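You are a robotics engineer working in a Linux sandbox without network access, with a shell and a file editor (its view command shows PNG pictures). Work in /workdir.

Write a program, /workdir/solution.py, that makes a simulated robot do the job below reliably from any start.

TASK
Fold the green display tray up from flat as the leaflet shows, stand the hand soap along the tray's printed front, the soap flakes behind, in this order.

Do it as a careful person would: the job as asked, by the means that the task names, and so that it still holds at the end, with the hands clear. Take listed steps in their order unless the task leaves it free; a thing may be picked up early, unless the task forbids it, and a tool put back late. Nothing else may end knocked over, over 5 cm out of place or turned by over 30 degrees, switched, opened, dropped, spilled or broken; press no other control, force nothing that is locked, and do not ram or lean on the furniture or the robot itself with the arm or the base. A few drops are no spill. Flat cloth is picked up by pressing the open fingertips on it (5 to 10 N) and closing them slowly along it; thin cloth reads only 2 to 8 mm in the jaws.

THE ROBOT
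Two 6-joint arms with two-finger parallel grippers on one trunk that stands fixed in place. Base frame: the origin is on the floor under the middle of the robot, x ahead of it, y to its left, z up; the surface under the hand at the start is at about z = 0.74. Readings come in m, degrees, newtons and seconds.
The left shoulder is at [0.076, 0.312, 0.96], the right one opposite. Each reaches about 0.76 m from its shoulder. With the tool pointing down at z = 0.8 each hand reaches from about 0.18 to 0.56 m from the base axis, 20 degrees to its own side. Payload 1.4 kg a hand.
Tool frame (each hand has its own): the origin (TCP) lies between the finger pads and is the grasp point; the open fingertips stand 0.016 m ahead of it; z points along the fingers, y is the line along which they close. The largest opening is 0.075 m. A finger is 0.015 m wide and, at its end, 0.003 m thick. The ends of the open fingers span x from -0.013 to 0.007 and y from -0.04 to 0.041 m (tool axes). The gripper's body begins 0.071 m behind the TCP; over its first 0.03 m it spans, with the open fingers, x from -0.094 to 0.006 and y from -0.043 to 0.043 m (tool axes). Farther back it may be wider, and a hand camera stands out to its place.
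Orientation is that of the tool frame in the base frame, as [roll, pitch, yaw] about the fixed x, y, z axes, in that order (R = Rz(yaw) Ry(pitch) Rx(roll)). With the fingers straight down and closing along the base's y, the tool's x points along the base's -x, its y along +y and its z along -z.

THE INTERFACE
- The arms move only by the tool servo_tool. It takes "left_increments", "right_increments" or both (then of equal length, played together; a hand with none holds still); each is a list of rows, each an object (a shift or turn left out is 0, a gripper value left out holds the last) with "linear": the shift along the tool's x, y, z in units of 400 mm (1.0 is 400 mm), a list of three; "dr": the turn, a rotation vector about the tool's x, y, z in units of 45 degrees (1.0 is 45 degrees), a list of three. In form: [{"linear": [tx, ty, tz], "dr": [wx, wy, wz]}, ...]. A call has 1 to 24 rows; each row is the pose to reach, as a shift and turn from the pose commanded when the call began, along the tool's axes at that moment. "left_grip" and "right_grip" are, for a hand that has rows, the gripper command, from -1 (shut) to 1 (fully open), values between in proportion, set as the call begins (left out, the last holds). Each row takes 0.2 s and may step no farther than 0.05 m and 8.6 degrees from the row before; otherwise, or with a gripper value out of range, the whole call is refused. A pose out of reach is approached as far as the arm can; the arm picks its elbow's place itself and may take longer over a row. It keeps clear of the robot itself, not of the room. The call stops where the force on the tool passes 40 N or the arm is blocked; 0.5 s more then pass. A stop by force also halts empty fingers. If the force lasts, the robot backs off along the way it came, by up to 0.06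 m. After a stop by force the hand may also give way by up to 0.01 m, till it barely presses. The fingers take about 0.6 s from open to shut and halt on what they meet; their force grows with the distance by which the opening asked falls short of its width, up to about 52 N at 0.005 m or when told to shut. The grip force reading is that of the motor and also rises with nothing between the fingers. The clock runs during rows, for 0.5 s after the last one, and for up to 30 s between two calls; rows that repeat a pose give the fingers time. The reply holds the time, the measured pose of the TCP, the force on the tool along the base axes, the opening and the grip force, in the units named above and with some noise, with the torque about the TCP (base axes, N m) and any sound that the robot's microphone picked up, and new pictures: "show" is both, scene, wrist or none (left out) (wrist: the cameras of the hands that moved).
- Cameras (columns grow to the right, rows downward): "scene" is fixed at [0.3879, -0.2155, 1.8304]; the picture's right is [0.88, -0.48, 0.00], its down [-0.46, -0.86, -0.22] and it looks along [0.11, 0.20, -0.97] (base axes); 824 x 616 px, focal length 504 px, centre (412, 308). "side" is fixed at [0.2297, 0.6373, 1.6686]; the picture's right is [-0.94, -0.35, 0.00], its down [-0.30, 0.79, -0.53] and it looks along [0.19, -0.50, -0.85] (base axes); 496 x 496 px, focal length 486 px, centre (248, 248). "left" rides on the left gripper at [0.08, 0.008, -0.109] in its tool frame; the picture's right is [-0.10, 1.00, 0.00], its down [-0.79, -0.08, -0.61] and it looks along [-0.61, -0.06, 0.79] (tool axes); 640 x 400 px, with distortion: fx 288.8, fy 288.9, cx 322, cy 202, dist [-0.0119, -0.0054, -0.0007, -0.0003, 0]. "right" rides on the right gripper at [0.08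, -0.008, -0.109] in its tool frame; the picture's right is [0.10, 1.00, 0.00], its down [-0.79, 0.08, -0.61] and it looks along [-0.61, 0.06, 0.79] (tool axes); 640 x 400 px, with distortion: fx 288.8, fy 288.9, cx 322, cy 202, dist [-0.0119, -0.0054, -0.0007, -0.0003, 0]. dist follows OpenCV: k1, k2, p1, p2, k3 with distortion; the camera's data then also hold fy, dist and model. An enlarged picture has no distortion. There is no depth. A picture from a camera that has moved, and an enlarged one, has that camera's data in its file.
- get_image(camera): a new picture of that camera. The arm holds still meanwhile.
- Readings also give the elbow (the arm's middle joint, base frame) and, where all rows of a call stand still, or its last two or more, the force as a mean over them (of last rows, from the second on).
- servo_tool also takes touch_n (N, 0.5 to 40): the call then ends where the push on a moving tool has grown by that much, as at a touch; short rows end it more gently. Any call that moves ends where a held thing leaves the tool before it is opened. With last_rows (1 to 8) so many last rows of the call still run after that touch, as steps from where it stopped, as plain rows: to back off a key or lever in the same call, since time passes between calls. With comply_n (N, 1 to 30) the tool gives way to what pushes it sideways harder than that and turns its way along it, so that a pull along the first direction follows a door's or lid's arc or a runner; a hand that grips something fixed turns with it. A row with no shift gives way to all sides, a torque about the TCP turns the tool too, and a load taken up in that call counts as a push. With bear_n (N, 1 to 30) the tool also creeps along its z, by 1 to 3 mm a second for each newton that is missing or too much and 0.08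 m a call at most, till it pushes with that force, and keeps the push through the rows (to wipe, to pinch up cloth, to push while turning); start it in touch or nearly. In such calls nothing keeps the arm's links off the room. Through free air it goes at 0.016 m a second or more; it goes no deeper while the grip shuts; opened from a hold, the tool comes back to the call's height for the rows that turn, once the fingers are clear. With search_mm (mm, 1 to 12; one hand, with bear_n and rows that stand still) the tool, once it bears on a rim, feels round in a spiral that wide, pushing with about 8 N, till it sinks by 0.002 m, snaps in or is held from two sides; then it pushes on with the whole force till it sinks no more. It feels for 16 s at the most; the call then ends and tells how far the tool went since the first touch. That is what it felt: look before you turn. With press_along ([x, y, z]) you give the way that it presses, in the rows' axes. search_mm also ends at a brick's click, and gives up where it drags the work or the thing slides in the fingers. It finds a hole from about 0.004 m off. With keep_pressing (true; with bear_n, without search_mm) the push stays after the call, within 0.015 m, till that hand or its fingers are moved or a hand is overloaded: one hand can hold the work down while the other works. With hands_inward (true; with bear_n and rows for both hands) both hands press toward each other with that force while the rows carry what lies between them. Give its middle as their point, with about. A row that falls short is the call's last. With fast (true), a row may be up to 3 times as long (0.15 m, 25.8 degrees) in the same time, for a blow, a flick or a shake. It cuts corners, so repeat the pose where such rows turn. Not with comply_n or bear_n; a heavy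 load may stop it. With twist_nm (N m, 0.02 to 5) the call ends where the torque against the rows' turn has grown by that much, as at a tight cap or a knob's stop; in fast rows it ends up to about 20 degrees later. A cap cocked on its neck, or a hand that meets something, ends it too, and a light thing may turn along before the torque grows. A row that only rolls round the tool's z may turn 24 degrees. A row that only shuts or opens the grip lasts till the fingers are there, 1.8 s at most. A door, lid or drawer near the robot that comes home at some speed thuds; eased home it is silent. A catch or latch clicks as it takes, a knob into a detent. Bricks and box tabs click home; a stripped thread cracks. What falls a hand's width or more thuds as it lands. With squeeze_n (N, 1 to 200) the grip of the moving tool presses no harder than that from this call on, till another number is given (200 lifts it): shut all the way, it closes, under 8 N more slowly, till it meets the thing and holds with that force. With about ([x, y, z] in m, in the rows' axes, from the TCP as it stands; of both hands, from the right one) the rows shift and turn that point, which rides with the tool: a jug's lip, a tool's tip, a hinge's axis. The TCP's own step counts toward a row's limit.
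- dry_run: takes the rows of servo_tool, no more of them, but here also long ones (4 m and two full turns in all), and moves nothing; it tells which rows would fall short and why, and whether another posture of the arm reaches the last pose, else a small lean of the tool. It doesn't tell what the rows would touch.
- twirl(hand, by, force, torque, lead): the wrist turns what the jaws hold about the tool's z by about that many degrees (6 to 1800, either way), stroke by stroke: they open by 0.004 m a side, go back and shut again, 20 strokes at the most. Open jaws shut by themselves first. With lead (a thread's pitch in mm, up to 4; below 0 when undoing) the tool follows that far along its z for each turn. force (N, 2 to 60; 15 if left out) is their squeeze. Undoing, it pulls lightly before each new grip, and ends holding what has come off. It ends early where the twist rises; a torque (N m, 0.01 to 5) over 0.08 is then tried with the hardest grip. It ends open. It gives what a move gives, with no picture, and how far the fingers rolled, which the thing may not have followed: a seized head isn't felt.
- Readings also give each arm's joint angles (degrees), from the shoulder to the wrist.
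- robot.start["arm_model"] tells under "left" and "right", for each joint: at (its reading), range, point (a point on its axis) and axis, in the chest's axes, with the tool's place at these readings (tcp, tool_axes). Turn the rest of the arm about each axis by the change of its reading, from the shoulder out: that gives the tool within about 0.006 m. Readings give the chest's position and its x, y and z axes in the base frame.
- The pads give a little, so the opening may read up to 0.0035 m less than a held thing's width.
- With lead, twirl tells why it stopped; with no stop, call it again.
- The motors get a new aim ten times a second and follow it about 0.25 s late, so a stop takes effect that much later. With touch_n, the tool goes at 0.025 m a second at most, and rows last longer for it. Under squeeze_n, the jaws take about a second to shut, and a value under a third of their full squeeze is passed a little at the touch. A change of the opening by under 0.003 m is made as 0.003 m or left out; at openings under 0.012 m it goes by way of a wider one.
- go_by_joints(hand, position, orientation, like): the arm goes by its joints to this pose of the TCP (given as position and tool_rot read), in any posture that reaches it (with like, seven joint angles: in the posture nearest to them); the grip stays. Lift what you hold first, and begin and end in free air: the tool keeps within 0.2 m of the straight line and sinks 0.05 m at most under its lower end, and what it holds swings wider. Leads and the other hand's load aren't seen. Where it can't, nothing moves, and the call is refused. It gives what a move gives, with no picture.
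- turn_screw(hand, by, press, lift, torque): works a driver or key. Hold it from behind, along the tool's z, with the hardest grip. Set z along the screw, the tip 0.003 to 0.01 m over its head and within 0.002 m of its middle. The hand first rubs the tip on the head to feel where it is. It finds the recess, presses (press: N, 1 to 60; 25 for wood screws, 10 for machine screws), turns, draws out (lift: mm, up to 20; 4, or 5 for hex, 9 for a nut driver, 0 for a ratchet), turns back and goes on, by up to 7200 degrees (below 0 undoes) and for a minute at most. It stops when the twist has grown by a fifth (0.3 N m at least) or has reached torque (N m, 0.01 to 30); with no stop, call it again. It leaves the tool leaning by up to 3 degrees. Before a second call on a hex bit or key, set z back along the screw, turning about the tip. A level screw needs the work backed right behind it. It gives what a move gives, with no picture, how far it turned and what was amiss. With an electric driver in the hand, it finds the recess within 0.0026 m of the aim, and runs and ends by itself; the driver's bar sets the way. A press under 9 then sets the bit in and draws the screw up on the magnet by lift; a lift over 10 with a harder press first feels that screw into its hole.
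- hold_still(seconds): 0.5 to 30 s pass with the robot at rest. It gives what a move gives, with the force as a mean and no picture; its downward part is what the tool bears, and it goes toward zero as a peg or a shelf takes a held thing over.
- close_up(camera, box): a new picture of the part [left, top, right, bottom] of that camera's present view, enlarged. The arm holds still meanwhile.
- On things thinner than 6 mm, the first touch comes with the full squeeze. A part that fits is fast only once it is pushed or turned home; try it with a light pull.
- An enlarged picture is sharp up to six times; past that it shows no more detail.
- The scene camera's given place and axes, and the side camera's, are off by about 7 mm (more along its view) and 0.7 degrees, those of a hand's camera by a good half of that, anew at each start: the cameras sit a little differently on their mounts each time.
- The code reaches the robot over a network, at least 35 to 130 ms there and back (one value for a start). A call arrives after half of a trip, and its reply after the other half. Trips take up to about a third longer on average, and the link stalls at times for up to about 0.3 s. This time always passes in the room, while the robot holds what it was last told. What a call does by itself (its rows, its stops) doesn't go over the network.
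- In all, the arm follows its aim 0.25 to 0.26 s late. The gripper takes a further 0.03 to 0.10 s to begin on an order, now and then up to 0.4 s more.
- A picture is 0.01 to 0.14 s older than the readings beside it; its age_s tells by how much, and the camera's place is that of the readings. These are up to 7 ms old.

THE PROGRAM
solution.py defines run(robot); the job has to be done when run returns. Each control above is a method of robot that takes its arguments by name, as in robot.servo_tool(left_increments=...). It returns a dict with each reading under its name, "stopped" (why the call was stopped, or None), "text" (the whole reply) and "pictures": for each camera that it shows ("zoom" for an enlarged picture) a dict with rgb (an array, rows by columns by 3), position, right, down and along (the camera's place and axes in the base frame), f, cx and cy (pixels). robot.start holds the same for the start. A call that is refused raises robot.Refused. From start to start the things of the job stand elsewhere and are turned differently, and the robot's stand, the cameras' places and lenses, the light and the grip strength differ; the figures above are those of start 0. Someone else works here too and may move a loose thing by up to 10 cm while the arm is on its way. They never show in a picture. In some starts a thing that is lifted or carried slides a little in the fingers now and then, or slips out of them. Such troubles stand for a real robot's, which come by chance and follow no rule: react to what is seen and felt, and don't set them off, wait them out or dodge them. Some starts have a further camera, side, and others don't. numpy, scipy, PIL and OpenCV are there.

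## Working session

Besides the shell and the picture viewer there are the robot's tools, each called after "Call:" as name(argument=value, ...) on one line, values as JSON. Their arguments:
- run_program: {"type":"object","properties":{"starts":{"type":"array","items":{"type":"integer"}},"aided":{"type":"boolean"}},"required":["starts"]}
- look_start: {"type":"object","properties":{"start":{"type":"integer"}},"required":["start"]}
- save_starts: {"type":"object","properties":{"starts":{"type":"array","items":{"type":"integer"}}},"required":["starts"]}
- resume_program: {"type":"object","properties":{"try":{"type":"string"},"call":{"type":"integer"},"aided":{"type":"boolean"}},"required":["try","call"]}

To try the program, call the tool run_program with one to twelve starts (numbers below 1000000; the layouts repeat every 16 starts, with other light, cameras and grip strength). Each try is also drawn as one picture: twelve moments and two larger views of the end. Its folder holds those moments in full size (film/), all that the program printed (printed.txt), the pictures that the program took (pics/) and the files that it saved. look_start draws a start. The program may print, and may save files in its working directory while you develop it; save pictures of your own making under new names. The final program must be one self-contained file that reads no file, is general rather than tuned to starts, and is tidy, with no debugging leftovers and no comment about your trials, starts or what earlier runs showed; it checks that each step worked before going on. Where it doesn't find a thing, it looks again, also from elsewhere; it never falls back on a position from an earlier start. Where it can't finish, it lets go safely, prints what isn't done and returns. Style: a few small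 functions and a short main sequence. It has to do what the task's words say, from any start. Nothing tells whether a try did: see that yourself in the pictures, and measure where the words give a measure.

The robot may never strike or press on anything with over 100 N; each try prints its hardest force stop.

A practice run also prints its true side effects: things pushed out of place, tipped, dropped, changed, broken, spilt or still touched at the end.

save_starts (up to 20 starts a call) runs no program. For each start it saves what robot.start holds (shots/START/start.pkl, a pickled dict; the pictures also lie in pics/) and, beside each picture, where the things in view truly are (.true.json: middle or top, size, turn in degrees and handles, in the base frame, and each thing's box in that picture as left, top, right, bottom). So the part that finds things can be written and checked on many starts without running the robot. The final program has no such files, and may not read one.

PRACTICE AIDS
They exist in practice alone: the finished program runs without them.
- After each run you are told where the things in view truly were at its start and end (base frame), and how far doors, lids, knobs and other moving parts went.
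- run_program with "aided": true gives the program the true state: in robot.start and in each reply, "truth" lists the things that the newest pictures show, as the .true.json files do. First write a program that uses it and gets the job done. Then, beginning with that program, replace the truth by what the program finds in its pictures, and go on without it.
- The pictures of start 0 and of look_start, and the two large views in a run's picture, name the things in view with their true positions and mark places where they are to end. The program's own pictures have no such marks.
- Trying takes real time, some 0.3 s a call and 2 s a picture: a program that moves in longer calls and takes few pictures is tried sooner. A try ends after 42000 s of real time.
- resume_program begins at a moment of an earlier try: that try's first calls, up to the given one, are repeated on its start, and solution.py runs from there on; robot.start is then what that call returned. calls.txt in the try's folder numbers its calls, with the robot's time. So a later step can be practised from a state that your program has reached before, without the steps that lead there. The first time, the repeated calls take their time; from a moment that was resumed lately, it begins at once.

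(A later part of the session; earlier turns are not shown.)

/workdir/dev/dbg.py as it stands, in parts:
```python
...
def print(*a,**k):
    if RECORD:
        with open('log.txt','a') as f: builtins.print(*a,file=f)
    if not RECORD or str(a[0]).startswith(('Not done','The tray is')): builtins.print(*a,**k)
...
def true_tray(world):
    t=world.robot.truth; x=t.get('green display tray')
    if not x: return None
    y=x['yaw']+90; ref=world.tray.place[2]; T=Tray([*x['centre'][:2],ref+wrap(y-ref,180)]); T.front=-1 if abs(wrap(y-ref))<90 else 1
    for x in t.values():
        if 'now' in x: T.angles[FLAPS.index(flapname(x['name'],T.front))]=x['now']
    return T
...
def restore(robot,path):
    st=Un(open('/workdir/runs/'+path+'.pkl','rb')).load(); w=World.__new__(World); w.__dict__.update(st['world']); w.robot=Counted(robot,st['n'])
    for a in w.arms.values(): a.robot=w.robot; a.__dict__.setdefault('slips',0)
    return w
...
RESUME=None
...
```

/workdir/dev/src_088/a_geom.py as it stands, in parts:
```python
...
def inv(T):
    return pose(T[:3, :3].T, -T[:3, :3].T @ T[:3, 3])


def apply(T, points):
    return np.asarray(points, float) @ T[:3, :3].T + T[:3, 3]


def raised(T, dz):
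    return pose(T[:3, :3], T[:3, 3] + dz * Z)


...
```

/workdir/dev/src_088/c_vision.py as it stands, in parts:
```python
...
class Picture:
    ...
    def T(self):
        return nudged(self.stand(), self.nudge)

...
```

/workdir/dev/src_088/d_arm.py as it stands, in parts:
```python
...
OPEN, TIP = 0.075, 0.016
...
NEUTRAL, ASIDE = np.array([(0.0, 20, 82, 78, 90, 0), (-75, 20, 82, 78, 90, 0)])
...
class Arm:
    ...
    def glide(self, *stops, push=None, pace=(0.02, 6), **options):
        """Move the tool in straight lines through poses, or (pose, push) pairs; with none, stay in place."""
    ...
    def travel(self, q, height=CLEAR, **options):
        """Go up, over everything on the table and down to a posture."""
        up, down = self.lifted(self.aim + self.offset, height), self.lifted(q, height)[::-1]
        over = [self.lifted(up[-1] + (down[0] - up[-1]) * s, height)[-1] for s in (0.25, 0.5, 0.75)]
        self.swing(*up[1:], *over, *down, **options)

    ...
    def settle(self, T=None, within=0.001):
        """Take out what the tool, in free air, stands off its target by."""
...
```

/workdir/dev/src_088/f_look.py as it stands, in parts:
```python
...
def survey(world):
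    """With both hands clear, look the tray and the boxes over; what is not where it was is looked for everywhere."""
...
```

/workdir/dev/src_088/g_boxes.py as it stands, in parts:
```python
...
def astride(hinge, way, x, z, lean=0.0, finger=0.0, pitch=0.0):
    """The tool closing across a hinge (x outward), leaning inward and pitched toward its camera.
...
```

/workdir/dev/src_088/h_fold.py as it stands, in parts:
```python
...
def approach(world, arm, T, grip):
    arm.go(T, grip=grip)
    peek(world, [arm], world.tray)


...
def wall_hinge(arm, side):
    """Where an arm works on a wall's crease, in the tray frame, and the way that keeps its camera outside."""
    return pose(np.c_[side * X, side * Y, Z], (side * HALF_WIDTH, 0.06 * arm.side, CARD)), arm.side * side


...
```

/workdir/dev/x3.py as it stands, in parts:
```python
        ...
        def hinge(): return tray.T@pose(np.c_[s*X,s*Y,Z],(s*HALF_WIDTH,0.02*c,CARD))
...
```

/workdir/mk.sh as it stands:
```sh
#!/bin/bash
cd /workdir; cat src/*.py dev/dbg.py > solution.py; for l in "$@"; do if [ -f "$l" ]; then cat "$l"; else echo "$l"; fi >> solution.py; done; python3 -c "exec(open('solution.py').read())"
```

```bash
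cd /workdir && cat dev/strokes.py; python3 dev/strokes.py 088_start45 088_start37 088_start32 088_start19 | cut -c1-200
```

```text
exec(open('/workdir/dev/replay.py').read())
for run_ in sys.argv[1:]:
    if not os.path.exists(f'/workdir/runs/{run_}/replies.pkl'): continue
    R=replies(run_); rb=Replayer(run_,0,0); print(run_)
    pres=sorted(int(os.path.basename(p)[3:-4]) for p in glob.glob(f'/workdir/runs/{run_}/pre*.pkl'))
    for n,(nm,k,r) in R.items():
        if k.get('squeeze_n')!=14: continue
        h='left' if 'left_increments' in k else 'right'
        try: w=restore(rb,f'{run_}/pre{max(p for p in pres if p<n)}')
        except Exception as e: continue
        a=w.arms[SIDE[h]]; a.offset=a.usual_offset
        def ang(m): return {x['name'][19:]:x['now'] for x in tr(R[m][2]) if 'now' in x}
        m=n+1
        while R[m][0]!='hold_still' and m<n+5: m+=1
        A0,A1=ang(n-1),ang(m); f=max(A0,key=lambda f:A1.get(f,0)-A0[f])
        out=[]
        for j in (n-2,n-1,n):
            a.read(R[j][2]); P=[apply(a.T,(0,s*a.width/2,TIP))[2]-TABLE for s in SIGNS]; out.append('z %4.1f %4.1f w%.1f F%2.0f g%2.0f|'%(*(1000*np.array(P)),1000*a.width,a.force[2],R[j][2][h+'_gripper_force']))
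        print(' ',n,h[0],'%-10s'%f[:10],'%3.0f>%3.0f>%3.0f>%3.0f'%(A0[f],ang(n).get(f,0),A1[f],ang(m+2).get(f,0)),*out,'w%.1f'%(1000*R[m][2][h+'_grip_width']),'STOP' if any(R[j][2].get('stopped') for j in range(n-1,m+2)) else '')
088_start45
  136 l front wall   1>  1>  7>  7 z  1.3 -0.6 w55.2 F 4 g 1| z -1.0 -3.1 w55.2 F17 g 1| z -1.0 -3.1 w54.7 F17 g13| w41.2 
  158 l front wall   8>  8> 14> 13 z  1.2 -0.8 w55.0 F 2 g 2| z -1.2 -3.5 w54.7 F18 g 2| z -1.2 -3.6 w54.5 F18 g13| w38.9 
  198 l front wall  14> 14> 57> 27 z  1.3  0.2 w54.7 F 2 g 0| z -0.9 -2.4 w54.5 F17 g 0| z -0.9 -2.4 w54.1 F16 g14| w48.5 
  220 l front wall  28> 45> 90> 51 z  1.3 -0.8 w55.0 F 3 g 0| z -0.7 -3.1 w54.7 F17 g 0| z -0.9 -3.6 w41.9 F17 g 4| w40.0 
  263 l back wall    0>  0>  6>  6 z -2.7 -0.3 w55.2 F 3 g 1| z -4.7 -2.1 w55.2 F17 g 1| z -4.7 -2.1 w54.7 F17 g13| w41.4 
  283 l back wall    7>  7> 10>  9 z -1.9 -0.2 w55.0 F 2 g 1| z -3.8 -1.9 w55.0 F17 g 1| z -3.8 -1.9 w54.5 F16 g13| w38.4 
  303 l back wall   10> 10> 50> 23 z -2.4 -0.1 w55.0 F 2 g 0| z -4.5 -2.0 w54.7 F17 g 0| z -4.5 -2.0 w54.5 F17 g13| w49.0 
  323 l back wall   24> 24> 73> 40 z -2.5  0.0 w54.5 F 4 g 2| z -4.6 -1.9 w54.3 F18 g 2| z -4.6 -1.9 w53.8 F18 g13| w43.7 
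  458 l left inner  -0> -0> 39> 15 z -3.2 -1.3 w53.6 F 5 g 0| z -4.4 -2.4 w53.6 F20 g 0| z -4.5 -2.4 w53.1 F19 g14| w41.6 
  608 r right inne  -0> -0> 40> 18 z -0.9 -2.8 w54.1 F 5 g 2| z -2.4 -4.6 w53.8 F19 g 1| z -2.4 -4.5 w53.6 F19 g14| w41.2 
088_start37
  125 r front wall   0>  1>  2>  2 z -0.9  0.0 w55.4 F 6 g 2| z -3.4 -2.6 w55.4 F21 g 2| z -3.3 -2.6 w55.0 F21 g14| w39.4 
  147 r front wall   3>  3>  8>  8 z -1.5  0.1 w55.4 F 7 g 4| z -3.7 -2.4 w55.4 F22 g 3| z -3.6 -2.4 w55.0 F22 g14| w40.2 
  166 r left outer   0>  0>  0>  0 z -0.3 -0.1 w55.4 F 6 g 4| z -2.3 -2.5 w55.4 F20 g 3| z -2.3 -2.5 w55.0 F22 g14| w39.8 
  203 r front wall  11> 11> 38> 16 z -1.3 -0.4 w55.4 F 8 g 2| z -3.1 -2.3 w55.4 F21 g 2| z -3.2 -2.4 w55.0 F22 g13| w48.8 
  222 r front wall  16> 16> 42> 20 z -1.2 -0.1 w55.0 F 6 g 3| z -3.2 -2.3 w55.0 F21 g 2| z -3.2 -2.3 w54.6 F21 g13| w48.0 
  280 r front wall  21> 21> 48> 25 z -1.2 -0.2 w53.8 F 6 g 0| z -3.3 -2.4 w53.8 F20 g 0| z -3.3 -2.4 w53.4 F20 g13| w47.2 
  415 r left outer   0>  0>  0>  0 z -0.6 -3.0 w55.4 F 4 g 4| z -3.7 -6.5 w55.4 F19 g 3| z -3.7 -6.6 w55.0 F18 g14| w39.0 
  436 r back wall    0>  0> 14> 14 z -0.8 -3.4 w55.8 F 5 g 2| z -3.9 -6.9 w55.8 F18 g 3| z -4.0 -7.0 w55.4 F19 g14| w38.6 
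  456 r back wall   14> 14> 58> 28 z -0.5 -2.4 w55.8 F 4 g 3| z -3.5 -5.9 w55.4 F17 g 3| z -3.6 -6.0 w55.0 F17 g13| w48.4 
  476 r back wall   28> 28> 79> 45 z -0.6 -3.3 w55.0 F 3 g 0| z -3.3 -6.5 w55.0 F17 g 0| z -3.3 -6.4 w52.3 F18 g11| w40.6 
088_start32
  144 r back wall    0>  0> 13> 11 z -1.1 -3.4 w55.4 F 4 g 3| z -3.9 -6.8 w55.4 F18 g 3| z -4.0 -6.9 w55.1 F19 g14| w38.3 
  167 r back wall   12> 12> 58> 28 z -1.1 -3.9 w54.8 F 3 g 1| z -3.8 -6.6 w54.8 F18 g 2| z -3.9 -6.9 w54.5 F17 g14| w47.9 
  188 r back wall   28> 28> 78> 44 z -0.8 -3.7 w55.1 F 3 g 0| z -3.6 -6.8 w55.1 F18 g 0| z -3.7 -6.8 w53.8 F18 g 9| w40.6 
  211 r back wall   44> 47> 91> 52 z -0.8 -3.8 w55.4 F 3 g 0| z -3.8 -7.1 w55.1 F17 g 0| z -4.0 -7.1 w39.3 F18 g 1| w38.3 
  258 r left outer   0>  0>  0>  0 z  1.1  1.7 w55.8 F 2 g 3| z -2.1 -1.2 w55.4 F17 g 2| z -2.1 -1.2 w55.4 F17 g13| w38.9 
  280 r left outer  -0> -0>  0>  0 z -0.3  1.2 w55.4 F 4 g 4| z -3.1 -1.4 w55.4 F18 g 3| z -3.2 -1.4 w55.1 F19 g14| w39.9 
  300 r right back  -1> -1> -1> -1 z -1.6  0.2 w56.4 F 9 g 6| z -4.6 -2.5 w56.4 F23 g 5| z -4.9 -2.6 w56.1 F23 g14| w38.6 
  338 r right fron   0>  0>  0>  0 z  0.9  1.7 w55.4 F 2 g 4| z -2.1 -1.1 w55.4 F17 g 3| z -2.1 -1.1 w55.1 F17 g14| w39.9 
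  358 r left outer   0>  0>  0>  0 z -0.5  1.0 w55.1 F 4 g 2| z -3.3 -1.5 w55.1 F20 g 1| z -3.4 -1.6 w54.8 F18 g14| w39.6 
  378 r right oute   0>  0>  0>  0 z -1.7  0.0 w56.4 F 9 g 6| z -4.6 -2.5 w56.4 F23 g 5| z -4.6 -2.4 w56.1 F23 g14| w40.6 
  398 r right fron   0>  0>  0>  0 z  0.1  0.9 w56.1 F 4 g 4| z -2.9 -1.6 w56.1 F18 g 4| z -2.9 -1.6 w55.8 F20 g14| w38.9 
  438 r left outer   0>  0>  0>  0 z  0.4  1.7 w55.4 F 2 g 2| z -2.5 -0.9 w55.4 F17 g 2| z -2.5 -0.9 w55.1 F17 g14| w40.3 
  461 r right back  -1> -1> -1> -1 z -1.2  0.5 w56.4 F 8 g 6| z -3.9 -1.9 w56.4 F22 g 6| z -4.2 -2.0 w56.1 F23 g14| w40.9 
  482 r front wall   1>  1> 15> 14 z  0.7  1.4 w55.1 F 3 g 2| z -2.0 -1.0 w54.8 F15 g 2| z -2.0 -1.0 w54.5 F17 g14| w40.3 
  502 r front wall  15> 15> 61> 32 z -0.8  1.0 w55.8 F 4 g 3| z -3.8 -1.7 w55.8 F20 g 3| z -3.9 -1.8 w55.4 F20 g14| w47.2 
  633 l left inner   0>  0> 38> 15 z -2.9 -0.9 w53.5 F 5 g 2| z -5.3 -3.1 w53.5 F20 g 2| z -5.4 -3.2 w53.1 F20 g14| w43.9 
  772 r right inne   1>  1> 38> 18 z -2.4 -3.6 w53.5 F 5 g 2| z -4.4 -5.7 w53.5 F21 g 2| z -4.4 -5.6 w53.1 F21 g13| w40.9 
088_start19
  173 r left outer   0>  0>  0>  0 z  0.3  1.7 w55.4 F 3 g 3| z -2.1 -0.6 w55.4 F18 g 2| z -2.1 -0.6 w54.9 F17 g13| w40.9 
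  194 r left back    0>  0>  0>  0 z -1.1  0.7 w55.2 F 7 g 2| z -4.1 -2.2 w54.9 F23 g 2| z -4.3 -2.3 w54.6 F24 g14| w41.2 
  230 r back wall    1>  1> 12> 12 z  1.6  2.1 w55.4 F 2 g 2| z -0.9 -0.1 w55.4 F16 g 1| z -0.9 -0.2 w54.9 F16 g14| w38.1 
  251 r back wall   13> 13> 57> 28 z  0.0  1.8 w55.7 F 4 g 3| z -2.6 -0.8 w55.7 F19 g 4| z -2.6 -0.8 w55.2 F18 g14| w48.2 
  271 r back wall   28> 28> 79> 44 z -0.9  1.1 w55.2 F 4 g 0| z -3.1 -0.9 w55.2 F20 g 0| z -3.2 -1.0 w54.3 F20 g10| w40.3 
  315 r right oute   0>  0>  0>  0 z  0.2 -2.5 w54.9 F 2 g 0| z -2.8 -5.7 w54.6 F16 g 0| z -2.6 -5.6 w54.3 F16 g13| w38.9 
  335 r front wall   1>  1>  8>  8 z  0.3 -1.3 w55.7 F 3 g 2| z -2.7 -4.4 w55.7 F16 g 2| z -2.7 -4.5 w55.2 F16 g13| w40.0 
  356 r front wall   8>  8> 47> 21 z  0.5 -1.9 w55.2 F 2 g 1| z -2.6 -5.5 w55.2 F16 g 0| z -2.7 -5.5 w54.9 F16 g13| w49.0 
  376 r front wall  22> 23> 70> 39 z  0.9 -1.8 w55.4 F 2 g 2| z -2.2 -5.2 w55.4 F16 g 1| z -2.6 -5.0 w48.7 F15 g 9| w44.8 
  517 l right inne   0>  0> 36> 14 z -3.6 -2.4 w53.5 F 4 g 1| z -5.9 -4.6 w53.2 F19 g 0| z -6.1 -4.6 w52.4 F19 g11| w42.6 
  660 r left inner   0>  0> 37> 17 z -1.3 -3.0 w53.8 F 5 g 2| z -3.5 -5.2 w53.8 F18 g 1| z -3.6 -5.1 w53.5 F20 g14| w40.3 
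```

```bash
cd /workdir && cat dev/x32.py; echo ------; cat dev/x31.py | head -40; cat dev/replay.py; sed -n 1,3p runs/088_start32/calls.txt; sed -n 240,266p runs/088_start32/calls.txt | cut -c1-200
```

```text
def probe(world,arm,side,bias,tilt=-2,sq=8,push=20,cy=0.012,tops=(2,4,6,8,10,12,14),gap=0.0505,pitch=0,yaw=0,x=None,lat=0):
    tray=world.tray; tray.place[:]=true_tray(world).place+bias
    x=0.0485-gap if x is None else x
    frame,way=wall_hinge(arm,side); hinge=tray.T@frame@pose(rot(Z,yaw))
    def at(lean,width=gap,x=x): return astride(hinge,way,x,0,lean,-width/2,pitch)
    def st():
        P=inv(hinge)@arm.T; i,o=[apply(P,(0,s*way*arm.width/2,TIP))*1000 for s in (-1,1)]
        return 'i%.1f o%.1f w%.1f g%.0f|'%(i[0],o[2]-i[2],1000*arm.width,arm.reply[arm.name+'_gripper_force'])
    before,after=at(-2,OPEN,x-0.004),at(-2,OPEN,min(x,-0.012)); out=[]
    arm.glide(raised(before,0.012),grip=OPEN); arm.settle(within=0.002)
    arm.contact=np.array([0,-way*cy,TIP])
    arm.glide(before,(before,-6*Z),pace=(0.004,6))
    arm.glide(at(-2),hold=4,grip=gap,squeeze_n=30)
    arm.glide(at(tilt),push=-push*Z-lat*hinge[:3,0]); out.append(st())
    arm.glide(hold=6,grip=0.04,squeeze_n=sq); out.append(st()); A=0
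    for top in tops:
        arm.glide(at(top),pace=(0.02,2),hold=0); a=true_tray(world)['wall',side]
        if a<A or arm.width<0.042: break
        A=a; s=st(); out.append('%.0f:w%.1f'%(A,1000*arm.width))
    else: out.append('HELD')
    out+=[s if A else '','A %.1f'%A]
    arm.glide(at(4,OPEN,min(x,-0.012)),push=-14*Z,pace=(0.02,4),grip=OPEN,squeeze_n=200)
    arm.glide((after,-3*Z),(raised(after,0.012),0)); arm.contact=TIP*Z
    return out+['rest %.1f'%true_tray(world)['wall',side]]
def run(robot):
    world=restore(robot,RESUME); arm=world.arms[1]; tray=world.tray
    for a in world.arms.values(): a.offset[:]=a.usual_offset
    world.arms[-1].travel(ASIDE); world.robot.get_image(camera="scene")
    tray.place[:]=true_tray(world).place+(-0.002,-0.008,-0.8); tray.angles[:]=true_tray(world).angles; tray.hoped={}
    frame,way=wall_hinge(arm,SIDE_)
    approach(world,arm,astride(tray.T@frame,way,0.02,0.075),grip=OPEN)
    bias=tray.place-true_tray(world).place; print(bias)
    for k in TESTS:
        try: print(k,*probe(world,arm,SIDE_,bias,**k))
        except Trouble as t: print(k,'TROUBLE',str(t)[:60]); arm.contact=TIP*Z; arm.glide(raised(arm.T,0.02),push=0,grip=OPEN,squeeze_n=200)
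        if true_tray(world)['wall',SIDE_]>30: break
SIDE_=1
F=(8,14,20,26,32,38,45)
TESTS=[dict(gap=.055,lat=4,sq=8,tops=F),dict(gap=.055,lat=4,sq=14,tops=F),dict(gap=.055,lat=4,sq=20,tops=F)]
------
def probe(world,arm,side,bias,tilt=-2,sq=14,push=20,cy=0.012,x=-0.002,tops=(8,14,20,28,36,45),gap=0.0505,pitch=0):
    tray=world.tray; tray.place[:]=true_tray(world).place+bias
    frame,way=wall_hinge(arm,side); hinge=tray.T@frame
    def at(lean,width=gap,x=x): return astride(hinge,way,x,0,lean,-width/2,pitch)
    def st():
        P=inv(hinge)@arm.T; i,o=[apply(P,(0,s*way*arm.width/2,TIP))*1000 for s in (-1,1)]
        return 'i%.1f,%.1f o%.1f w%.1f g%.0f A%.1f|'%(i[0],i[2],o[2]-i[2],1000*arm.width,arm.reply[arm.name+'_gripper_force'],true_tray(world)['wall',side])
    before,after=at(-2,0.068,x-0.004),at(-2,OPEN,-0.012); out=[]
    arm.glide(raised(before,0.012),grip=0.068); arm.settle(within=0.002)
    arm.contact=np.array([0,-way*cy,TIP])
    arm.glide(before,(before,-6*Z),pace=(0.004,6))
    arm.glide(at(-2),hold=4,grip=gap,squeeze_n=30)
    arm.glide(at(tilt),push=-push*Z); out.append(st())
    arm.glide(hold=5,grip=0.04,squeeze_n=sq); out.append(st())
    for top in tops:
        arm.glide(at(top),pace=(0.02,2),hold=0); out.append(st())
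        if arm.width<0.042: break
    arm.glide(at(8,OPEN,-0.012),push=-14*Z,pace=(0.02,4),grip=OPEN,squeeze_n=200)
    arm.glide((after,-3*Z),(raised(after,0.012),0)); arm.contact=TIP*Z
    return out+['rest %.1f'%true_tray(world)['wall',side]]
def run(robot):
    world=restore(robot,RESUME); arm=world.arms[1]; tray=world.tray
    for a in world.arms.values(): a.offset[:]=a.usual_offset
    world.arms[-1].travel(ASIDE); world.robot.get_image(camera="scene")
    tray.place[:]=true_tray(world).place+(-0.002,-0.008,-0.8); tray.angles[:]=true_tray(world).angles; tray.hoped={}
    frame,way=wall_hinge(arm,SIDE_)
    approach(world,arm,astride(tray.T@frame,way,0.02,0.075),grip=OPEN)
    bias=tray.place-true_tray(world).place; print(bias)
    for k in TESTS:
        try: print(k,*probe(world,arm,SIDE_,bias,**k))
        except Trouble as t: print(k,'TROUBLE',str(t)[:60]); arm.contact=TIP*Z; arm.glide(raised(arm.T,0.02),push=0,grip=OPEN,squeeze_n=200)
        if true_tray(world)['wall',SIDE_]>8: break
SIDE_=1
TESTS=[{},dict(tilt=-4.5,sq=10),dict(tilt=-4.5),dict(sq=20),dict(tilt=-4.5,sq=20)]
# usage: exec this, then w=replay('062_start9',141,stop=200)
exec(open('/workdir/dev/off.py').read())
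RECORD=False
class Stop(Exception): pass
def replies(run):
    out={}
    with open(f'/workdir/runs/{run}/replies.pkl','rb') as f:
        while True:
            try: n,name,k,r=pickle.load(f)
            except EOFError: return out
            out[n]=(name,k,r)
def picture_data(run,n,R=None):
    r=(R or replies(run))[n][2]; p=dict(next(iter(r['pictures'].values()))); p['rgb']=cv2.imread(f'/workdir/runs/{run}/c%03d.png'%n)[...,::-1]; return p
class Replayer:
    class Refused(Exception): pass
    def __init__(s,run,n,stop):
        s.run,s.n,s.stop,s.R=run,n,stop,replies(run); p=f'/workdir/runs/{run}/start.pkl'
        s.start=pickle.load(open(p,'rb')) if os.path.exists(p) else None
    def __getattr__(s,name):
        def call(**k):
            s.n+=1
            if s.n>s.stop or s.n not in s.R: raise Stop(s.n)
            nm,k0,r=s.R[s.n]
            if nm!=name: raise Stop(f'diverged at {s.n}: {name} for {nm}')
            if isinstance(r,str): raise s.Refused(r)
            r=dict(r)
            if r['pictures']: r['pictures']={c:picture_data(s.run,s.n,s.R) for c in r['pictures']}
            return r
        return call
def replay(run,pre=None,stop=10**9):
    global WORLD
    rb=Replayer(run,pre or 0,stop)
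    try:
        if pre: WORLD=restore(rb,f'{run}/pre{pre}'); work(WORLD)
        else:
            WORLD=World(Counted(rb))
            for a in WORLD.arms.values(): a.get_in_step()
            any(attempt(WORLD,explore) for _ in range(4)); work(WORLD)
    except Stop as e: print('stop',e)
    return WORLD
def show(run,n,p,things,reach=3):
    return draw(p,dict(pic=picture_data(run,n)),things,reach)
1 0.9 s go_by_joints
2 1.6 s go_by_joints
3 7.0 s servo_tool
240 577.6 s servo_tool
241 582.4 s servo_tool
242 587.8 s servo_tool
243 590.1 s servo_tool
244 590.2 s get_image
245 590.3 s get_image
246 591.4 s get_image
247 597.0 s servo_tool
248 599.4 s servo_tool
249 604.1 s servo_tool
250 604.2 s get_image
251 606.0 s servo_tool
252 606.7 s servo_tool
253 607.5 s servo_tool
254 608.3 s servo_tool
255 610.1 s servo_tool
256 611.6 s servo_tool
257 613.2 s servo_tool
258 619.8 s servo_tool
259 625.2 s servo_tool
260 626.0 s servo_tool
261 631.5 s hold_still
262 634.3 s servo_tool
263 636.1 s servo_tool
264 641.5 s servo_tool
265 646.9 s servo_tool
266 649.2 s servo_tool
```

```bash
cd /workdir && cat > dev/x34.py <<'EOF'
def probe(world,arm,side,bias,tilt=-2,sq=14,push=20,cy=0.012,tops=(1,3,5,7,9,11),gap=0.055,pitch=0,x=-0.0065,lat=4,stop=11,pace=2):
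    tray=world.tray; tray.place[:]=true_tray(world).place+bias
    frame,way=wall_hinge(arm,side); hinge=tray.T@frame; p0=true_tray(world).place.copy()
    def at(lean,width=gap,x=x): return astride(hinge,way,x,0,lean,-width/2,pitch)
    def st():
        P=inv(hinge)@arm.T; i,o=[apply(P,(0,s*way*arm.width/2,TIP))*1000 for s in (-1,1)]
        return 'i%.1f o%.1f w%.1f g%.0f F%.0f,%.0f T%.1f A%.1f|'%(i[0],o[2]-i[2],1000*arm.width,arm.reply[arm.name+'_gripper_force'],arm.force@hinge[:3,0],arm.force[2],1000*(true_tray(world).place-p0)[:2]@hinge[:2,0],true_tray(world)['wall',side])
    level=at(-2,OPEN,x-0.0045); out=[]
    arm.glide(raised(level,0.012),grip=OPEN); arm.settle(within=0.002)
    arm.contact=np.array([0,-way*cy,TIP])
    arm.glide(level,(level,-6*Z),pace=(0.004,6))
    arm.glide(at(tilt),hold=4,grip=gap,squeeze_n=30)
    arm.glide(push=-push*Z-lat*hinge[:3,0]); out.append(st())
    arm.glide(hold=5,grip=0.04,squeeze_n=sq); out.append(st())
    for top in tops:
        arm.glide(at(top),pace=(0.02,pace),hold=0); a=true_tray(world)['wall',side]; out.append(st())
        if a>stop or arm.width<0.042: break
    arm.glide(at(4,OPEN,x-0.0045),push=-14*Z,pace=(0.02,4),grip=OPEN,squeeze_n=200)
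    arm.glide((level,-3*Z),(raised(level,0.012),0)); arm.contact=TIP*Z
    return out+['rest %.1f'%true_tray(world)['wall',side]]
def run(robot):
    world=restore(robot,RESUME); arm=world.arms[ARM]; tray=world.tray
    for a in world.arms.values(): a.offset[:]=a.usual_offset
    survey(world); arm.other.travel(ASIDE); world.robot.get_image(camera="scene")
    frame,way=wall_hinge(arm,SIDE_)
    approach(world,arm,astride(tray.T@frame,way,0.02,0.075),grip=OPEN)
    bias=tray.place-true_tray(world).place; builtins.print(bias)
    for k in TESTS:
        try: builtins.print(k,*probe(world,arm,SIDE_,bias,**k),sep='\n  ' if TALL else ' ')
        except Trouble as t: builtins.print(k,'TROUBLE',str(t)[:60]); arm.contact=TIP*Z; arm.glide(raised(arm.T,0.02),push=0,grip=OPEN,squeeze_n=200)
        if true_tray(world)['wall',SIDE_]>REST: break
ARM,SIDE_,TALL,REST=-1,-1,1,4
TESTS=[{},dict(sq=8),dict(sq=20),dict(tilt=-3.2)]
EOF
./mk.sh dev/x34.py "RESUME='088_start32/pre240'"
```

```text
(no output)
```

Call:
resume_program(try="088_start32", call=240, aided=true)

```text
start 32: the program ran to its end; ended at 695 s after 67 calls; force stops 0; side effects: none; picture: runs/089_start32/film.png
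truly, at the start (base frame, m): green display tray middle [0.485, 0.008, 0.741], turned -120.0 degrees; hand soap box middle [0.682, 0.291, 0.78], turned 11.0 degrees; hand soap box middle [0.484, 0.297, 0.78], turned -78.0 degrees; hand soap box middle [0.463, 0.451, 0.78], turned 28.0 degrees; soap flakes box middle [0.411, -0.279, 0.802], turned 106.0 degrees; soap flakes box middle [0.633, -0.306, 0.802], turned 153.0 degrees; green display tray right inner wall middle [0.389, -0.16, 0.741], turned to 0.0 degrees (shut 90.0, open 0.0); green display tray right wall top middle [0.403, -0.135, 0.741], turned to 0.0 degrees (shut 90.0, open 0.0); green display tray left front ear middle [0.476, 0.166, 0.741], turned to 0.0 degrees (shut 90.0, open 0.0)
truly, at the end (base frame, m): green display tray middle [0.497, -0.04, 0.741], turned -136.0 degrees; hand soap box middle [0.628, 0.458, 0.78], turned 16.0 degrees; hand soap box middle [0.401, 0.601, 0.78], turned -137.0 degrees; hand soap box middle [0.468, 0.51, 0.78], turned 28.0 degrees; soap flakes box middle [0.424, -0.538, 0.802], turned -34.0 degrees; soap flakes box middle [0.568, -0.522, 0.802], turned 158.0 degrees; green display tray front wall middle [0.436, 0.024, 0.742], turned to 0.1 degrees (shut 90.0, open 0.0); green display tray right front ear middle [0.342, -0.069, 0.742], turned to 0.2 degrees (shut 90.0, open 0.0); green display tray right outer wall middle [0.4, -0.133, 0.742], turned to 0.0 degrees (shut 90.0, open 0.0); green display tray right wall top middle [0.378, -0.154, 0.742], turned to -0.0 degrees (shut 90.0, open 0.0); green display tray back wall middle [0.542, -0.087, 0.768], turned to 82.6 degrees (shut 90.0, open 0.0); green display tray right inner wall middle [0.357,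 -0.174, 0.742], turned to -0.0 degrees (shut 90.0, open 0.0); green display tray right back ear middle [0.447, -0.179, 0.766], turned to -1.1 degrees (shut 90.0, open 0.0); green display tray left front ear middle [0.533, 0.114, 0.742], turned to 0.1 degrees (shut 90.0, open 0.0); green display tray left outer wall middle [0.595, 0.053, 0.742], turned to 0.1 degrees (shut 90.0, open 0.0); green display tray left wall top middle [0.616, 0.074, 0.742], turned to 0.0 degrees (shut 90.0, open 0.0)
truly, parts that move: green display tray right inner wall turns from 90 (shut) to 0 (open) degrees: 0 at the start, 0 to 0 on the way, -0 at the end; green display tray right wall top turns from 90 (shut) to 0 (open) degrees: 0 at the start, 0 to 0 on the way, -0 at the end; green display tray left front ear turns from 90 (shut) to 0 (open) degrees: 0 at the start, 0 to 0.1 on the way, 0.1 at the end; green display tray left inner wall turns from 90 (shut) to 0 (open) degrees: 0 at the start, 0 to 0 on the way, -0 at the end; green display tray left wall top turns from 90 (shut) to 0 (open) degrees: 0 at the start, 0 to 0 on the way, 0 at the end; green display tray left outer wall turns from 90 (shut) to 0 (open) degrees: 0 at the start, 0 to 0.2 on the way, 0.1 at the end; green display tray front wall turns from 90 (shut) to 0 (open) degrees: 0 at the start, 0 to 11.8 on the way, 0.1 at the end; green display tray left back ear turns from 90 (shut) to 0 (open) degrees: 0 at the start, -7.4 to 0 on the way, -1.2 at the end
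[-0.007   0.0061  1.0628]
{}
  i-6.4 o-2.3 w54.5 g0 F7,17 T-3.5 A0.5|
  i-6.9 o-2.3 w54.1 g13 F7,17 T-4.1 A0.5|
  i-7.3 o-0.8 w54.1 g13 F7,18 T-4.1 A2.1|
  i-7.6 o1.0 w54.1 g13 F6,17 T-4.1 A4.2|
  i-7.4 o2.6 w53.8 g12 F9,16 T-4.1 A6.1|
  i-7.9 o4.3 w53.8 g12 F8,17 T-4.1 A8.1|
  i-8.4 o6.1 w53.8 g11 F8,17 T-4.1 A10.2|
  i-8.4 o7.6 w53.8 g12 F8,16 T-4.1 A11.8|
  rest 0.1
{'sq': 8}
  i-5.2 o-2.1 w55.4 g3 F6,19 T-1.4 A0.6|
  i-5.3 o-2.1 w55.1 g10 F6,19 T-2.1 A0.6|
  i-6.0 o-0.6 w55.1 g11 F7,18 T-2.1 A2.3|
  i-6.0 o1.1 w54.8 g10 F8,18 T-2.1 A4.2|
  i-6.3 o2.7 w54.8 g10 F7,18 T-2.1 A6.1|
  i-6.6 o4.6 w54.8 g9 F7,17 T-2.1 A8.3|
  i-7.0 o6.3 w54.8 g9 F8,17 T-2.1 A10.2|
  i-8.5 o7.6 w52.5 g0 F7,17 T-4.9 A0.0|
  rest 0.1
{'sq': 20}
  i-4.3 o-2.3 w55.1 g3 F7,22 T-0.7 A0.6|
  i-4.5 o-2.2 w54.8 g19 F6,20 T-1.4 A0.6|
  i-5.2 o-0.3 w54.8 g19 F7,17 T-1.4 A2.7|
  i-5.3 o1.1 w54.8 g18 F7,17 T-1.4 A4.4|
  i-5.4 o2.7 w54.5 g18 F8,17 T-1.4 A6.2|
  i-6.2 o3.3 w41.3 g0 F6,16 T-4.9 A0.6|
  rest 0.6
{'tilt': -3.2}
  i-3.8 o-2.7 w55.8 g5 F5,23 T-0.7 A0.5|
  i-4.0 o-2.8 w55.4 g15 F8,23 T-0.7 A0.3|
  i-5.3 o-0.7 w55.4 g14 F8,16 T-0.7 A2.8|
  i-6.3 o0.7 w53.1 g11 F7,16 T-3.5 A3.8|
  i-7.9 o2.2 w51.2 g11 F7,17 T-6.3 A4.7|
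  i-7.9 o3.7 w51.2 g10 F7,20 T-6.3 A6.4|
  i-8.2 o5.2 w51.2 g11 F7,20 T-6.3 A8.2|
  i-8.3 o6.7 w51.2 g10 F8,21 T-6.3 A9.8|
  rest 0.1
```

```bash
cd /workdir && ./mk.sh dev/x34.py "RESUME='088_start32/pre240'" "TESTS=[dict(push=27,lat=10,sq=24,tops=(3,7,10)),dict(push=27,lat=10,sq=19,tops=(3,7,10)),dict(push=27,lat=10,sq=8,tops=(3,7,10)),dict(push=27,lat=10,sq=15,stop=99,tops=(4,8,12,16,20,24,28,32,36,40,44))]"
```

```text
(no output)
```

Call:
resume_program(try="088_start32", call=240, aided=true)

```text
start 32: the program ran to its end; ended at 689 s after 56 calls; force stops 0; side effects: none; picture: runs/090_start32/film.png
truly, at the start (base frame, m): green display tray middle [0.485, 0.008, 0.741], turned -120.0 degrees; hand soap box middle [0.682, 0.291, 0.78], turned 11.0 degrees; hand soap box middle [0.484, 0.297, 0.78], turned -78.0 degrees; hand soap box middle [0.463, 0.451, 0.78], turned 28.0 degrees; soap flakes box middle [0.411, -0.279, 0.802], turned 106.0 degrees; soap flakes box middle [0.633, -0.306, 0.802], turned 153.0 degrees; green display tray right inner wall middle [0.389, -0.16, 0.741], turned to 0.0 degrees (shut 90.0, open 0.0); green display tray right wall top middle [0.403, -0.135, 0.741], turned to 0.0 degrees (shut 90.0, open 0.0); green display tray left front ear middle [0.476, 0.166, 0.741], turned to 0.0 degrees (shut 90.0, open 0.0)
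truly, at the end (base frame, m): green display tray middle [0.591, -0.121, 0.741], turned -133.0 degrees; hand soap box middle [0.628, 0.458, 0.78], turned 16.0 degrees; hand soap box middle [0.401, 0.601, 0.78], turned -137.0 degrees; hand soap box middle [0.468, 0.51, 0.78], turned 28.0 degrees; soap flakes box middle [0.424, -0.538, 0.802], turned -34.0 degrees; soap flakes box middle [0.568, -0.522, 0.802], turned 158.0 degrees; green display tray front wall middle [0.527, -0.061, 0.742], turned to 1.8 degrees (shut 90.0, open 0.0); green display tray right front ear middle [0.438, -0.158, 0.742], turned to 0.3 degrees (shut 90.0, open 0.0); green display tray right outer wall middle [0.499, -0.22, 0.742], turned to 0.1 degrees (shut 90.0, open 0.0); green display tray right wall top middle [0.479, -0.241, 0.742], turned to -0.0 degrees (shut 90.0, open 0.0); green display tray right inner wall middle [0.459, -0.263, 0.742], turned to -0.0 degrees (shut 90.0, open 0.0); green display tray back wall middle [0.639, -0.165, 0.768], turned to 82.4 degrees (shut 90.0, open 0.0); green display tray right back ear middle [0.549, -0.262, 0.766], turned to -1.0 degrees (shut 90.0, open 0.0); green display tray left front ear middle [0.618, 0.035, 0.742], turned to 0.4 degrees (shut 90.0, open 0.0); green display tray left outer wall middle [0.683, -0.022, 0.742], turned to 0.3 degrees (shut 90.0, open 0.0); green display tray left wall top middle [0.704, 0.0, 0.742], turned to 0.1 degrees (shut 90.0, open 0.0)
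truly, parts that move: green display tray right inner wall turns from 90 (shut) to 0 (open) degrees: 0 at the start, 0 to 0 on the way, -0 at the end; green display tray right wall top turns from 90 (shut) to 0 (open) degrees: 0 at the start, -0.1 to 0 on the way, -0 at the end; green display tray left front ear turns from 90 (shut) to 0 (open) degrees: 0 at the start, 0 to 0.5 on the way, 0.4 at the end; green display tray back wall turns from 90 (shut) to 0 (open) degrees: 83.4 at the start, 82.4 to 83.4 on the way, 82.4 at the end; green display tray right back ear turns from 90 (shut) to 0 (open) degrees: -1.2 at the start, -1.2 to -1 on the way, -1 at the end; green display tray right outer wall turns from 90 (shut) to 0 (open) degrees: 0.5 at the start, 0 to 0.5 on the way, 0.1 at the end; green display tray front wall turns from 90 (shut) to 0 (open) degrees: 0 at the start, 0 to 18 on the way, 1.8 at the end; green display tray right front ear turns from 90 (shut) to 0 (open) degrees: 0.3 at the start, 0.2 to 0.3 on the way, 0.3 at the end
[-0.0071  0.006   1.1212]
{'push': 27, 'lat': 10, 'sq': 24, 'tops': (3, 7, 10)}
  i-12.7 o-3.2 w54.8 g0 F13,22 T-7.7 A0.2|
  i-12.6 o-2.9 w41.6 g8 F11,23 T-21.1 A0.0|
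  i-26.4 o-2.2 w40.3 g1 F10,23 T-36.8 A0.0|
  rest 0.1
{'push': 27, 'lat': 10, 'sq': 19, 'tops': (3, 7, 10)}
  i-9.7 o-2.8 w54.5 g2 F12,30 T-4.9 A-0.0|
  i-10.0 o-2.8 w54.1 g16 F12,30 T-5.6 A-0.0|
  i-25.5 o-2.4 w48.5 g15 F11,29 T-25.3 A0.1|
  i-35.9 o-1.7 w46.5 g15 F11,28 T-37.3 A0.1|
  i-36.8 o0.0 w46.5 g16 F11,28 T-37.3 A2.2|
  rest 0.0
{'push': 27, 'lat': 10, 'sq': 8, 'tops': (3, 7, 10)}
  i-7.7 o-2.3 w55.4 g1 F12,29 T-2.1 A0.6|
  i-10.0 o-2.9 w54.5 g8 F12,29 T-4.2 A-0.0|
  i-24.4 o-2.6 w52.5 g4 F11,28 T-21.2 A0.1|
  i-30.6 o-0.6 w51.8 g8 F12,29 T-27.6 A2.2|
  i-31.0 o1.9 w51.8 g8 F13,28 T-27.6 A5.1|
  rest 0.6
{'push': 27, 'lat': 10, 'sq': 15, 'stop': 99, 'tops': (4, 8, 12, 16, 20, 24, 28, 32, 36, 40, 44)} TROUBLE the right arm cannot reach that far
```

```bash
cd /workdir && ./mk.sh dev/x34.py "RESUME='088_start32/pre240'" "REST=30; F=(4,8,12,15,18,21,24,27,30,33,36,40,44)" "TESTS=[dict(push=27,lat=4,sq=22,cy=.017,tops=(3,7,10)),dict(push=27,lat=4,sq=17,cy=.017,stop=99,tops=F),dict(push=20,lat=4,sq=14,stop=99,tops=F)]"
```

```text
(no output)
```

Call:
resume_program(try="088_start32", call=240, aided=true)

```text
start 32: the program ran to its end; ended at 693 s after 64 calls; force stops 0; side effects: none; picture: runs/091_start32/film.png
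truly, at the start (base frame, m): green display tray middle [0.485, 0.008, 0.741], turned -120.0 degrees; hand soap box middle [0.682, 0.291, 0.78], turned 11.0 degrees; hand soap box middle [0.484, 0.297, 0.78], turned -78.0 degrees; hand soap box middle [0.463, 0.451, 0.78], turned 28.0 degrees; soap flakes box middle [0.411, -0.279, 0.802], turned 106.0 degrees; soap flakes box middle [0.633, -0.306, 0.802], turned 153.0 degrees; green display tray right inner wall middle [0.389, -0.16, 0.741], turned to 0.0 degrees (shut 90.0, open 0.0); green display tray right wall top middle [0.403, -0.135, 0.741], turned to 0.0 degrees (shut 90.0, open 0.0); green display tray left front ear middle [0.476, 0.166, 0.741], turned to 0.0 degrees (shut 90.0, open 0.0)
truly, at the end (base frame, m): green display tray middle [0.476, -0.023, 0.741], turned -140.0 degrees; hand soap box middle [0.628, 0.458, 0.78], turned 16.0 degrees; hand soap box middle [0.401, 0.601, 0.78], turned -137.0 degrees; hand soap box middle [0.468, 0.51, 0.78], turned 28.0 degrees; soap flakes box middle [0.424, -0.538, 0.802], turned -34.0 degrees; soap flakes box middle [0.568, -0.522, 0.802], turned 158.0 degrees; green display tray front wall middle [0.422, 0.041, 0.755], turned to 31.0 degrees (shut 90.0, open 0.0); green display tray right front ear middle [0.321, -0.045, 0.755], turned to 0.2 degrees (shut 90.0, open 0.0); green display tray right outer wall middle [0.373, -0.11, 0.742], turned to 0.5 degrees (shut 90.0, open 0.0); green display tray right wall top middle [0.35, -0.129, 0.742], turned to -0.0 degrees (shut 90.0, open 0.0); green display tray right inner wall middle [0.327, -0.148, 0.742], turned to -0.0 degrees (shut 90.0, open 0.0); green display tray back wall middle [0.518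, -0.073, 0.768], turned to 82.9 degrees (shut 90.0, open 0.0); green display tray right back ear middle [0.417, -0.158, 0.766], turned to -1.2 degrees (shut 90.0, open 0.0); green display tray left front ear middle [0.523, 0.126, 0.755], turned to 0.1 degrees (shut 90.0, open 0.0); green display tray left outer wall middle [0.579, 0.064, 0.742], turned to 0.2 degrees (shut 90.0, open 0.0); green display tray left wall top middle [0.602, 0.083, 0.742], turned to 0.0 degrees (shut 90.0, open 0.0)
truly, parts that move: green display tray right inner wall turns from 90 (shut) to 0 (open) degrees: 0 at the start, 0 to 0 on the way, -0 at the end; green display tray right wall top turns from 90 (shut) to 0 (open) degrees: 0 at the start, 0 to 0 on the way, -0 at the end; green display tray left front ear turns from 90 (shut) to 0 (open) degrees: 0 at the start, 0 to 0.1 on the way, 0.1 at the end; green display tray back wall turns from 90 (shut) to 0 (open) degrees: 83.4 at the start, 82.9 to 83.4 on the way, 82.9 at the end; green display tray right back ear turns from 90 (shut) to 0 (open) degrees: -1.2 at the start, -1.2 to -1.2 on the way, -1.2 at the end; green display tray right outer wall turns from 90 (shut) to 0 (open) degrees: 0.5 at the start, 0.1 to 0.7 on the way, 0.5 at the end; green display tray front wall turns from 90 (shut) to 0 (open) degrees: 0 at the start, 0 to 63.4 on the way, 31 at the end; green display tray right front ear turns from 90 (shut) to 0 (open) degrees: 0.3 at the start, 0.2 to 0.3 on the way, 0.2 at the end
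[-0.0071  0.0061  1.1072]
{'push': 27, 'lat': 4, 'sq': 22, 'cy': 0.017, 'tops': (3, 7, 10)}
  i-5.9 o-2.3 w55.1 g0 F8,24 T-2.7 A0.4|
  i-6.0 o-2.3 w54.8 g18 F7,25 T-2.7 A0.4|
  i-6.4 o1.2 w54.5 g20 F7,24 T-2.7 A4.3|
  i-6.8 o4.1 w54.5 g20 F7,25 T-2.7 A7.8|
  i-7.2 o7.2 w54.5 g19 F8,23 T-3.5 A11.3|
  rest 0.1
{'push': 27, 'lat': 4, 'sq': 17, 'cy': 0.017, 'stop': 99, 'tops': (4, 8, 12, 15, 18, 21, 24, 27, 30, 33, 36, 40, 44)}
  i-4.0 o-1.9 w55.4 g1 F7,25 T-1.4 A0.7|
  i-4.1 o-1.9 w54.8 g13 F8,25 T-1.4 A0.7|
  i-4.8 o2.0 w54.8 g15 F7,24 T-1.4 A5.2|
  i-5.3 o5.4 w54.5 g14 F8,24 T-1.4 A9.1|
  i-5.7 o8.7 w54.5 g14 F9,27 T-1.4 A12.9|
  i-6.0 o11.4 w54.5 g15 F7,29 T-1.4 A16.0|
  i-6.1 o14.2 w54.1 g14 F8,30 T-1.4 A19.5|
  i-6.4 o16.7 w53.8 g13 F9,29 T-1.4 A22.5|
  i-6.7 o19.2 w53.8 g15 F9,30 T-1.4 A25.7|
  i-6.9 o21.9 w53.5 g14 F7,29 T-1.4 A29.1|
  i-7.2 o24.3 w53.5 g15 F9,30 T-1.4 A32.2|
  i-7.3 o26.6 w53.1 g14 F9,29 T-1.4 A35.5|
  i-3.8 o27.8 w49.5 g12 F7,29 T-2.1 A37.1|
  i-4.1 o30.4 w49.5 g16 F8,30 T-2.1 A40.8|
  i-4.5 o32.8 w49.5 g14 F7,29 T-2.1 A44.5|
  rest 16.4
{'push': 20, 'lat': 4, 'sq': 14, 'stop': 99, 'tops': (4, 8, 12, 15, 18, 21, 24, 27, 30, 33, 36, 40, 44)}
  i-4.6 o-2.4 w55.1 g2 F7,19 T0.8 A17.3|
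  i-4.8 o-2.3 w54.8 g14 F6,19 T0.0 A17.3|
  i-5.5 o1.9 w54.5 g12 F8,18 T0.0 A22.4|
  i-6.0 o5.6 w54.1 g11 F8,18 T0.0 A27.0|
  i-6.1 o9.0 w53.8 g9 F7,20 T-0.7 A31.2|
  i-6.0 o11.9 w53.1 g12 F8,21 T-0.7 A34.9|
  i-6.2 o14.0 w52.8 g11 F7,23 T-0.7 A37.8|
  i-6.6 o16.5 w52.5 g9 F9,22 T-0.7 A41.1|
  i-5.7 o18.7 w51.2 g10 F8,23 T-0.7 A44.3|
  i-6.0 o20.9 w50.8 g9 F9,22 T-0.7 A47.4|
  i-4.6 o23.0 w49.5 g10 F7,22 T-0.7 A50.4|
  i-3.4 o25.0 w48.2 g9 F6,21 T-0.7 A53.1|
  i-2.8 o26.6 w47.5 g13 F8,21 T-0.7 A55.6|
  i-3.1 o29.1 w47.2 g12 F8,21 T-0.7 A59.7|
  i-3.2 o31.3 w47.2 g10 F9,22 T-0.7 A63.4|
  rest 31.0
```

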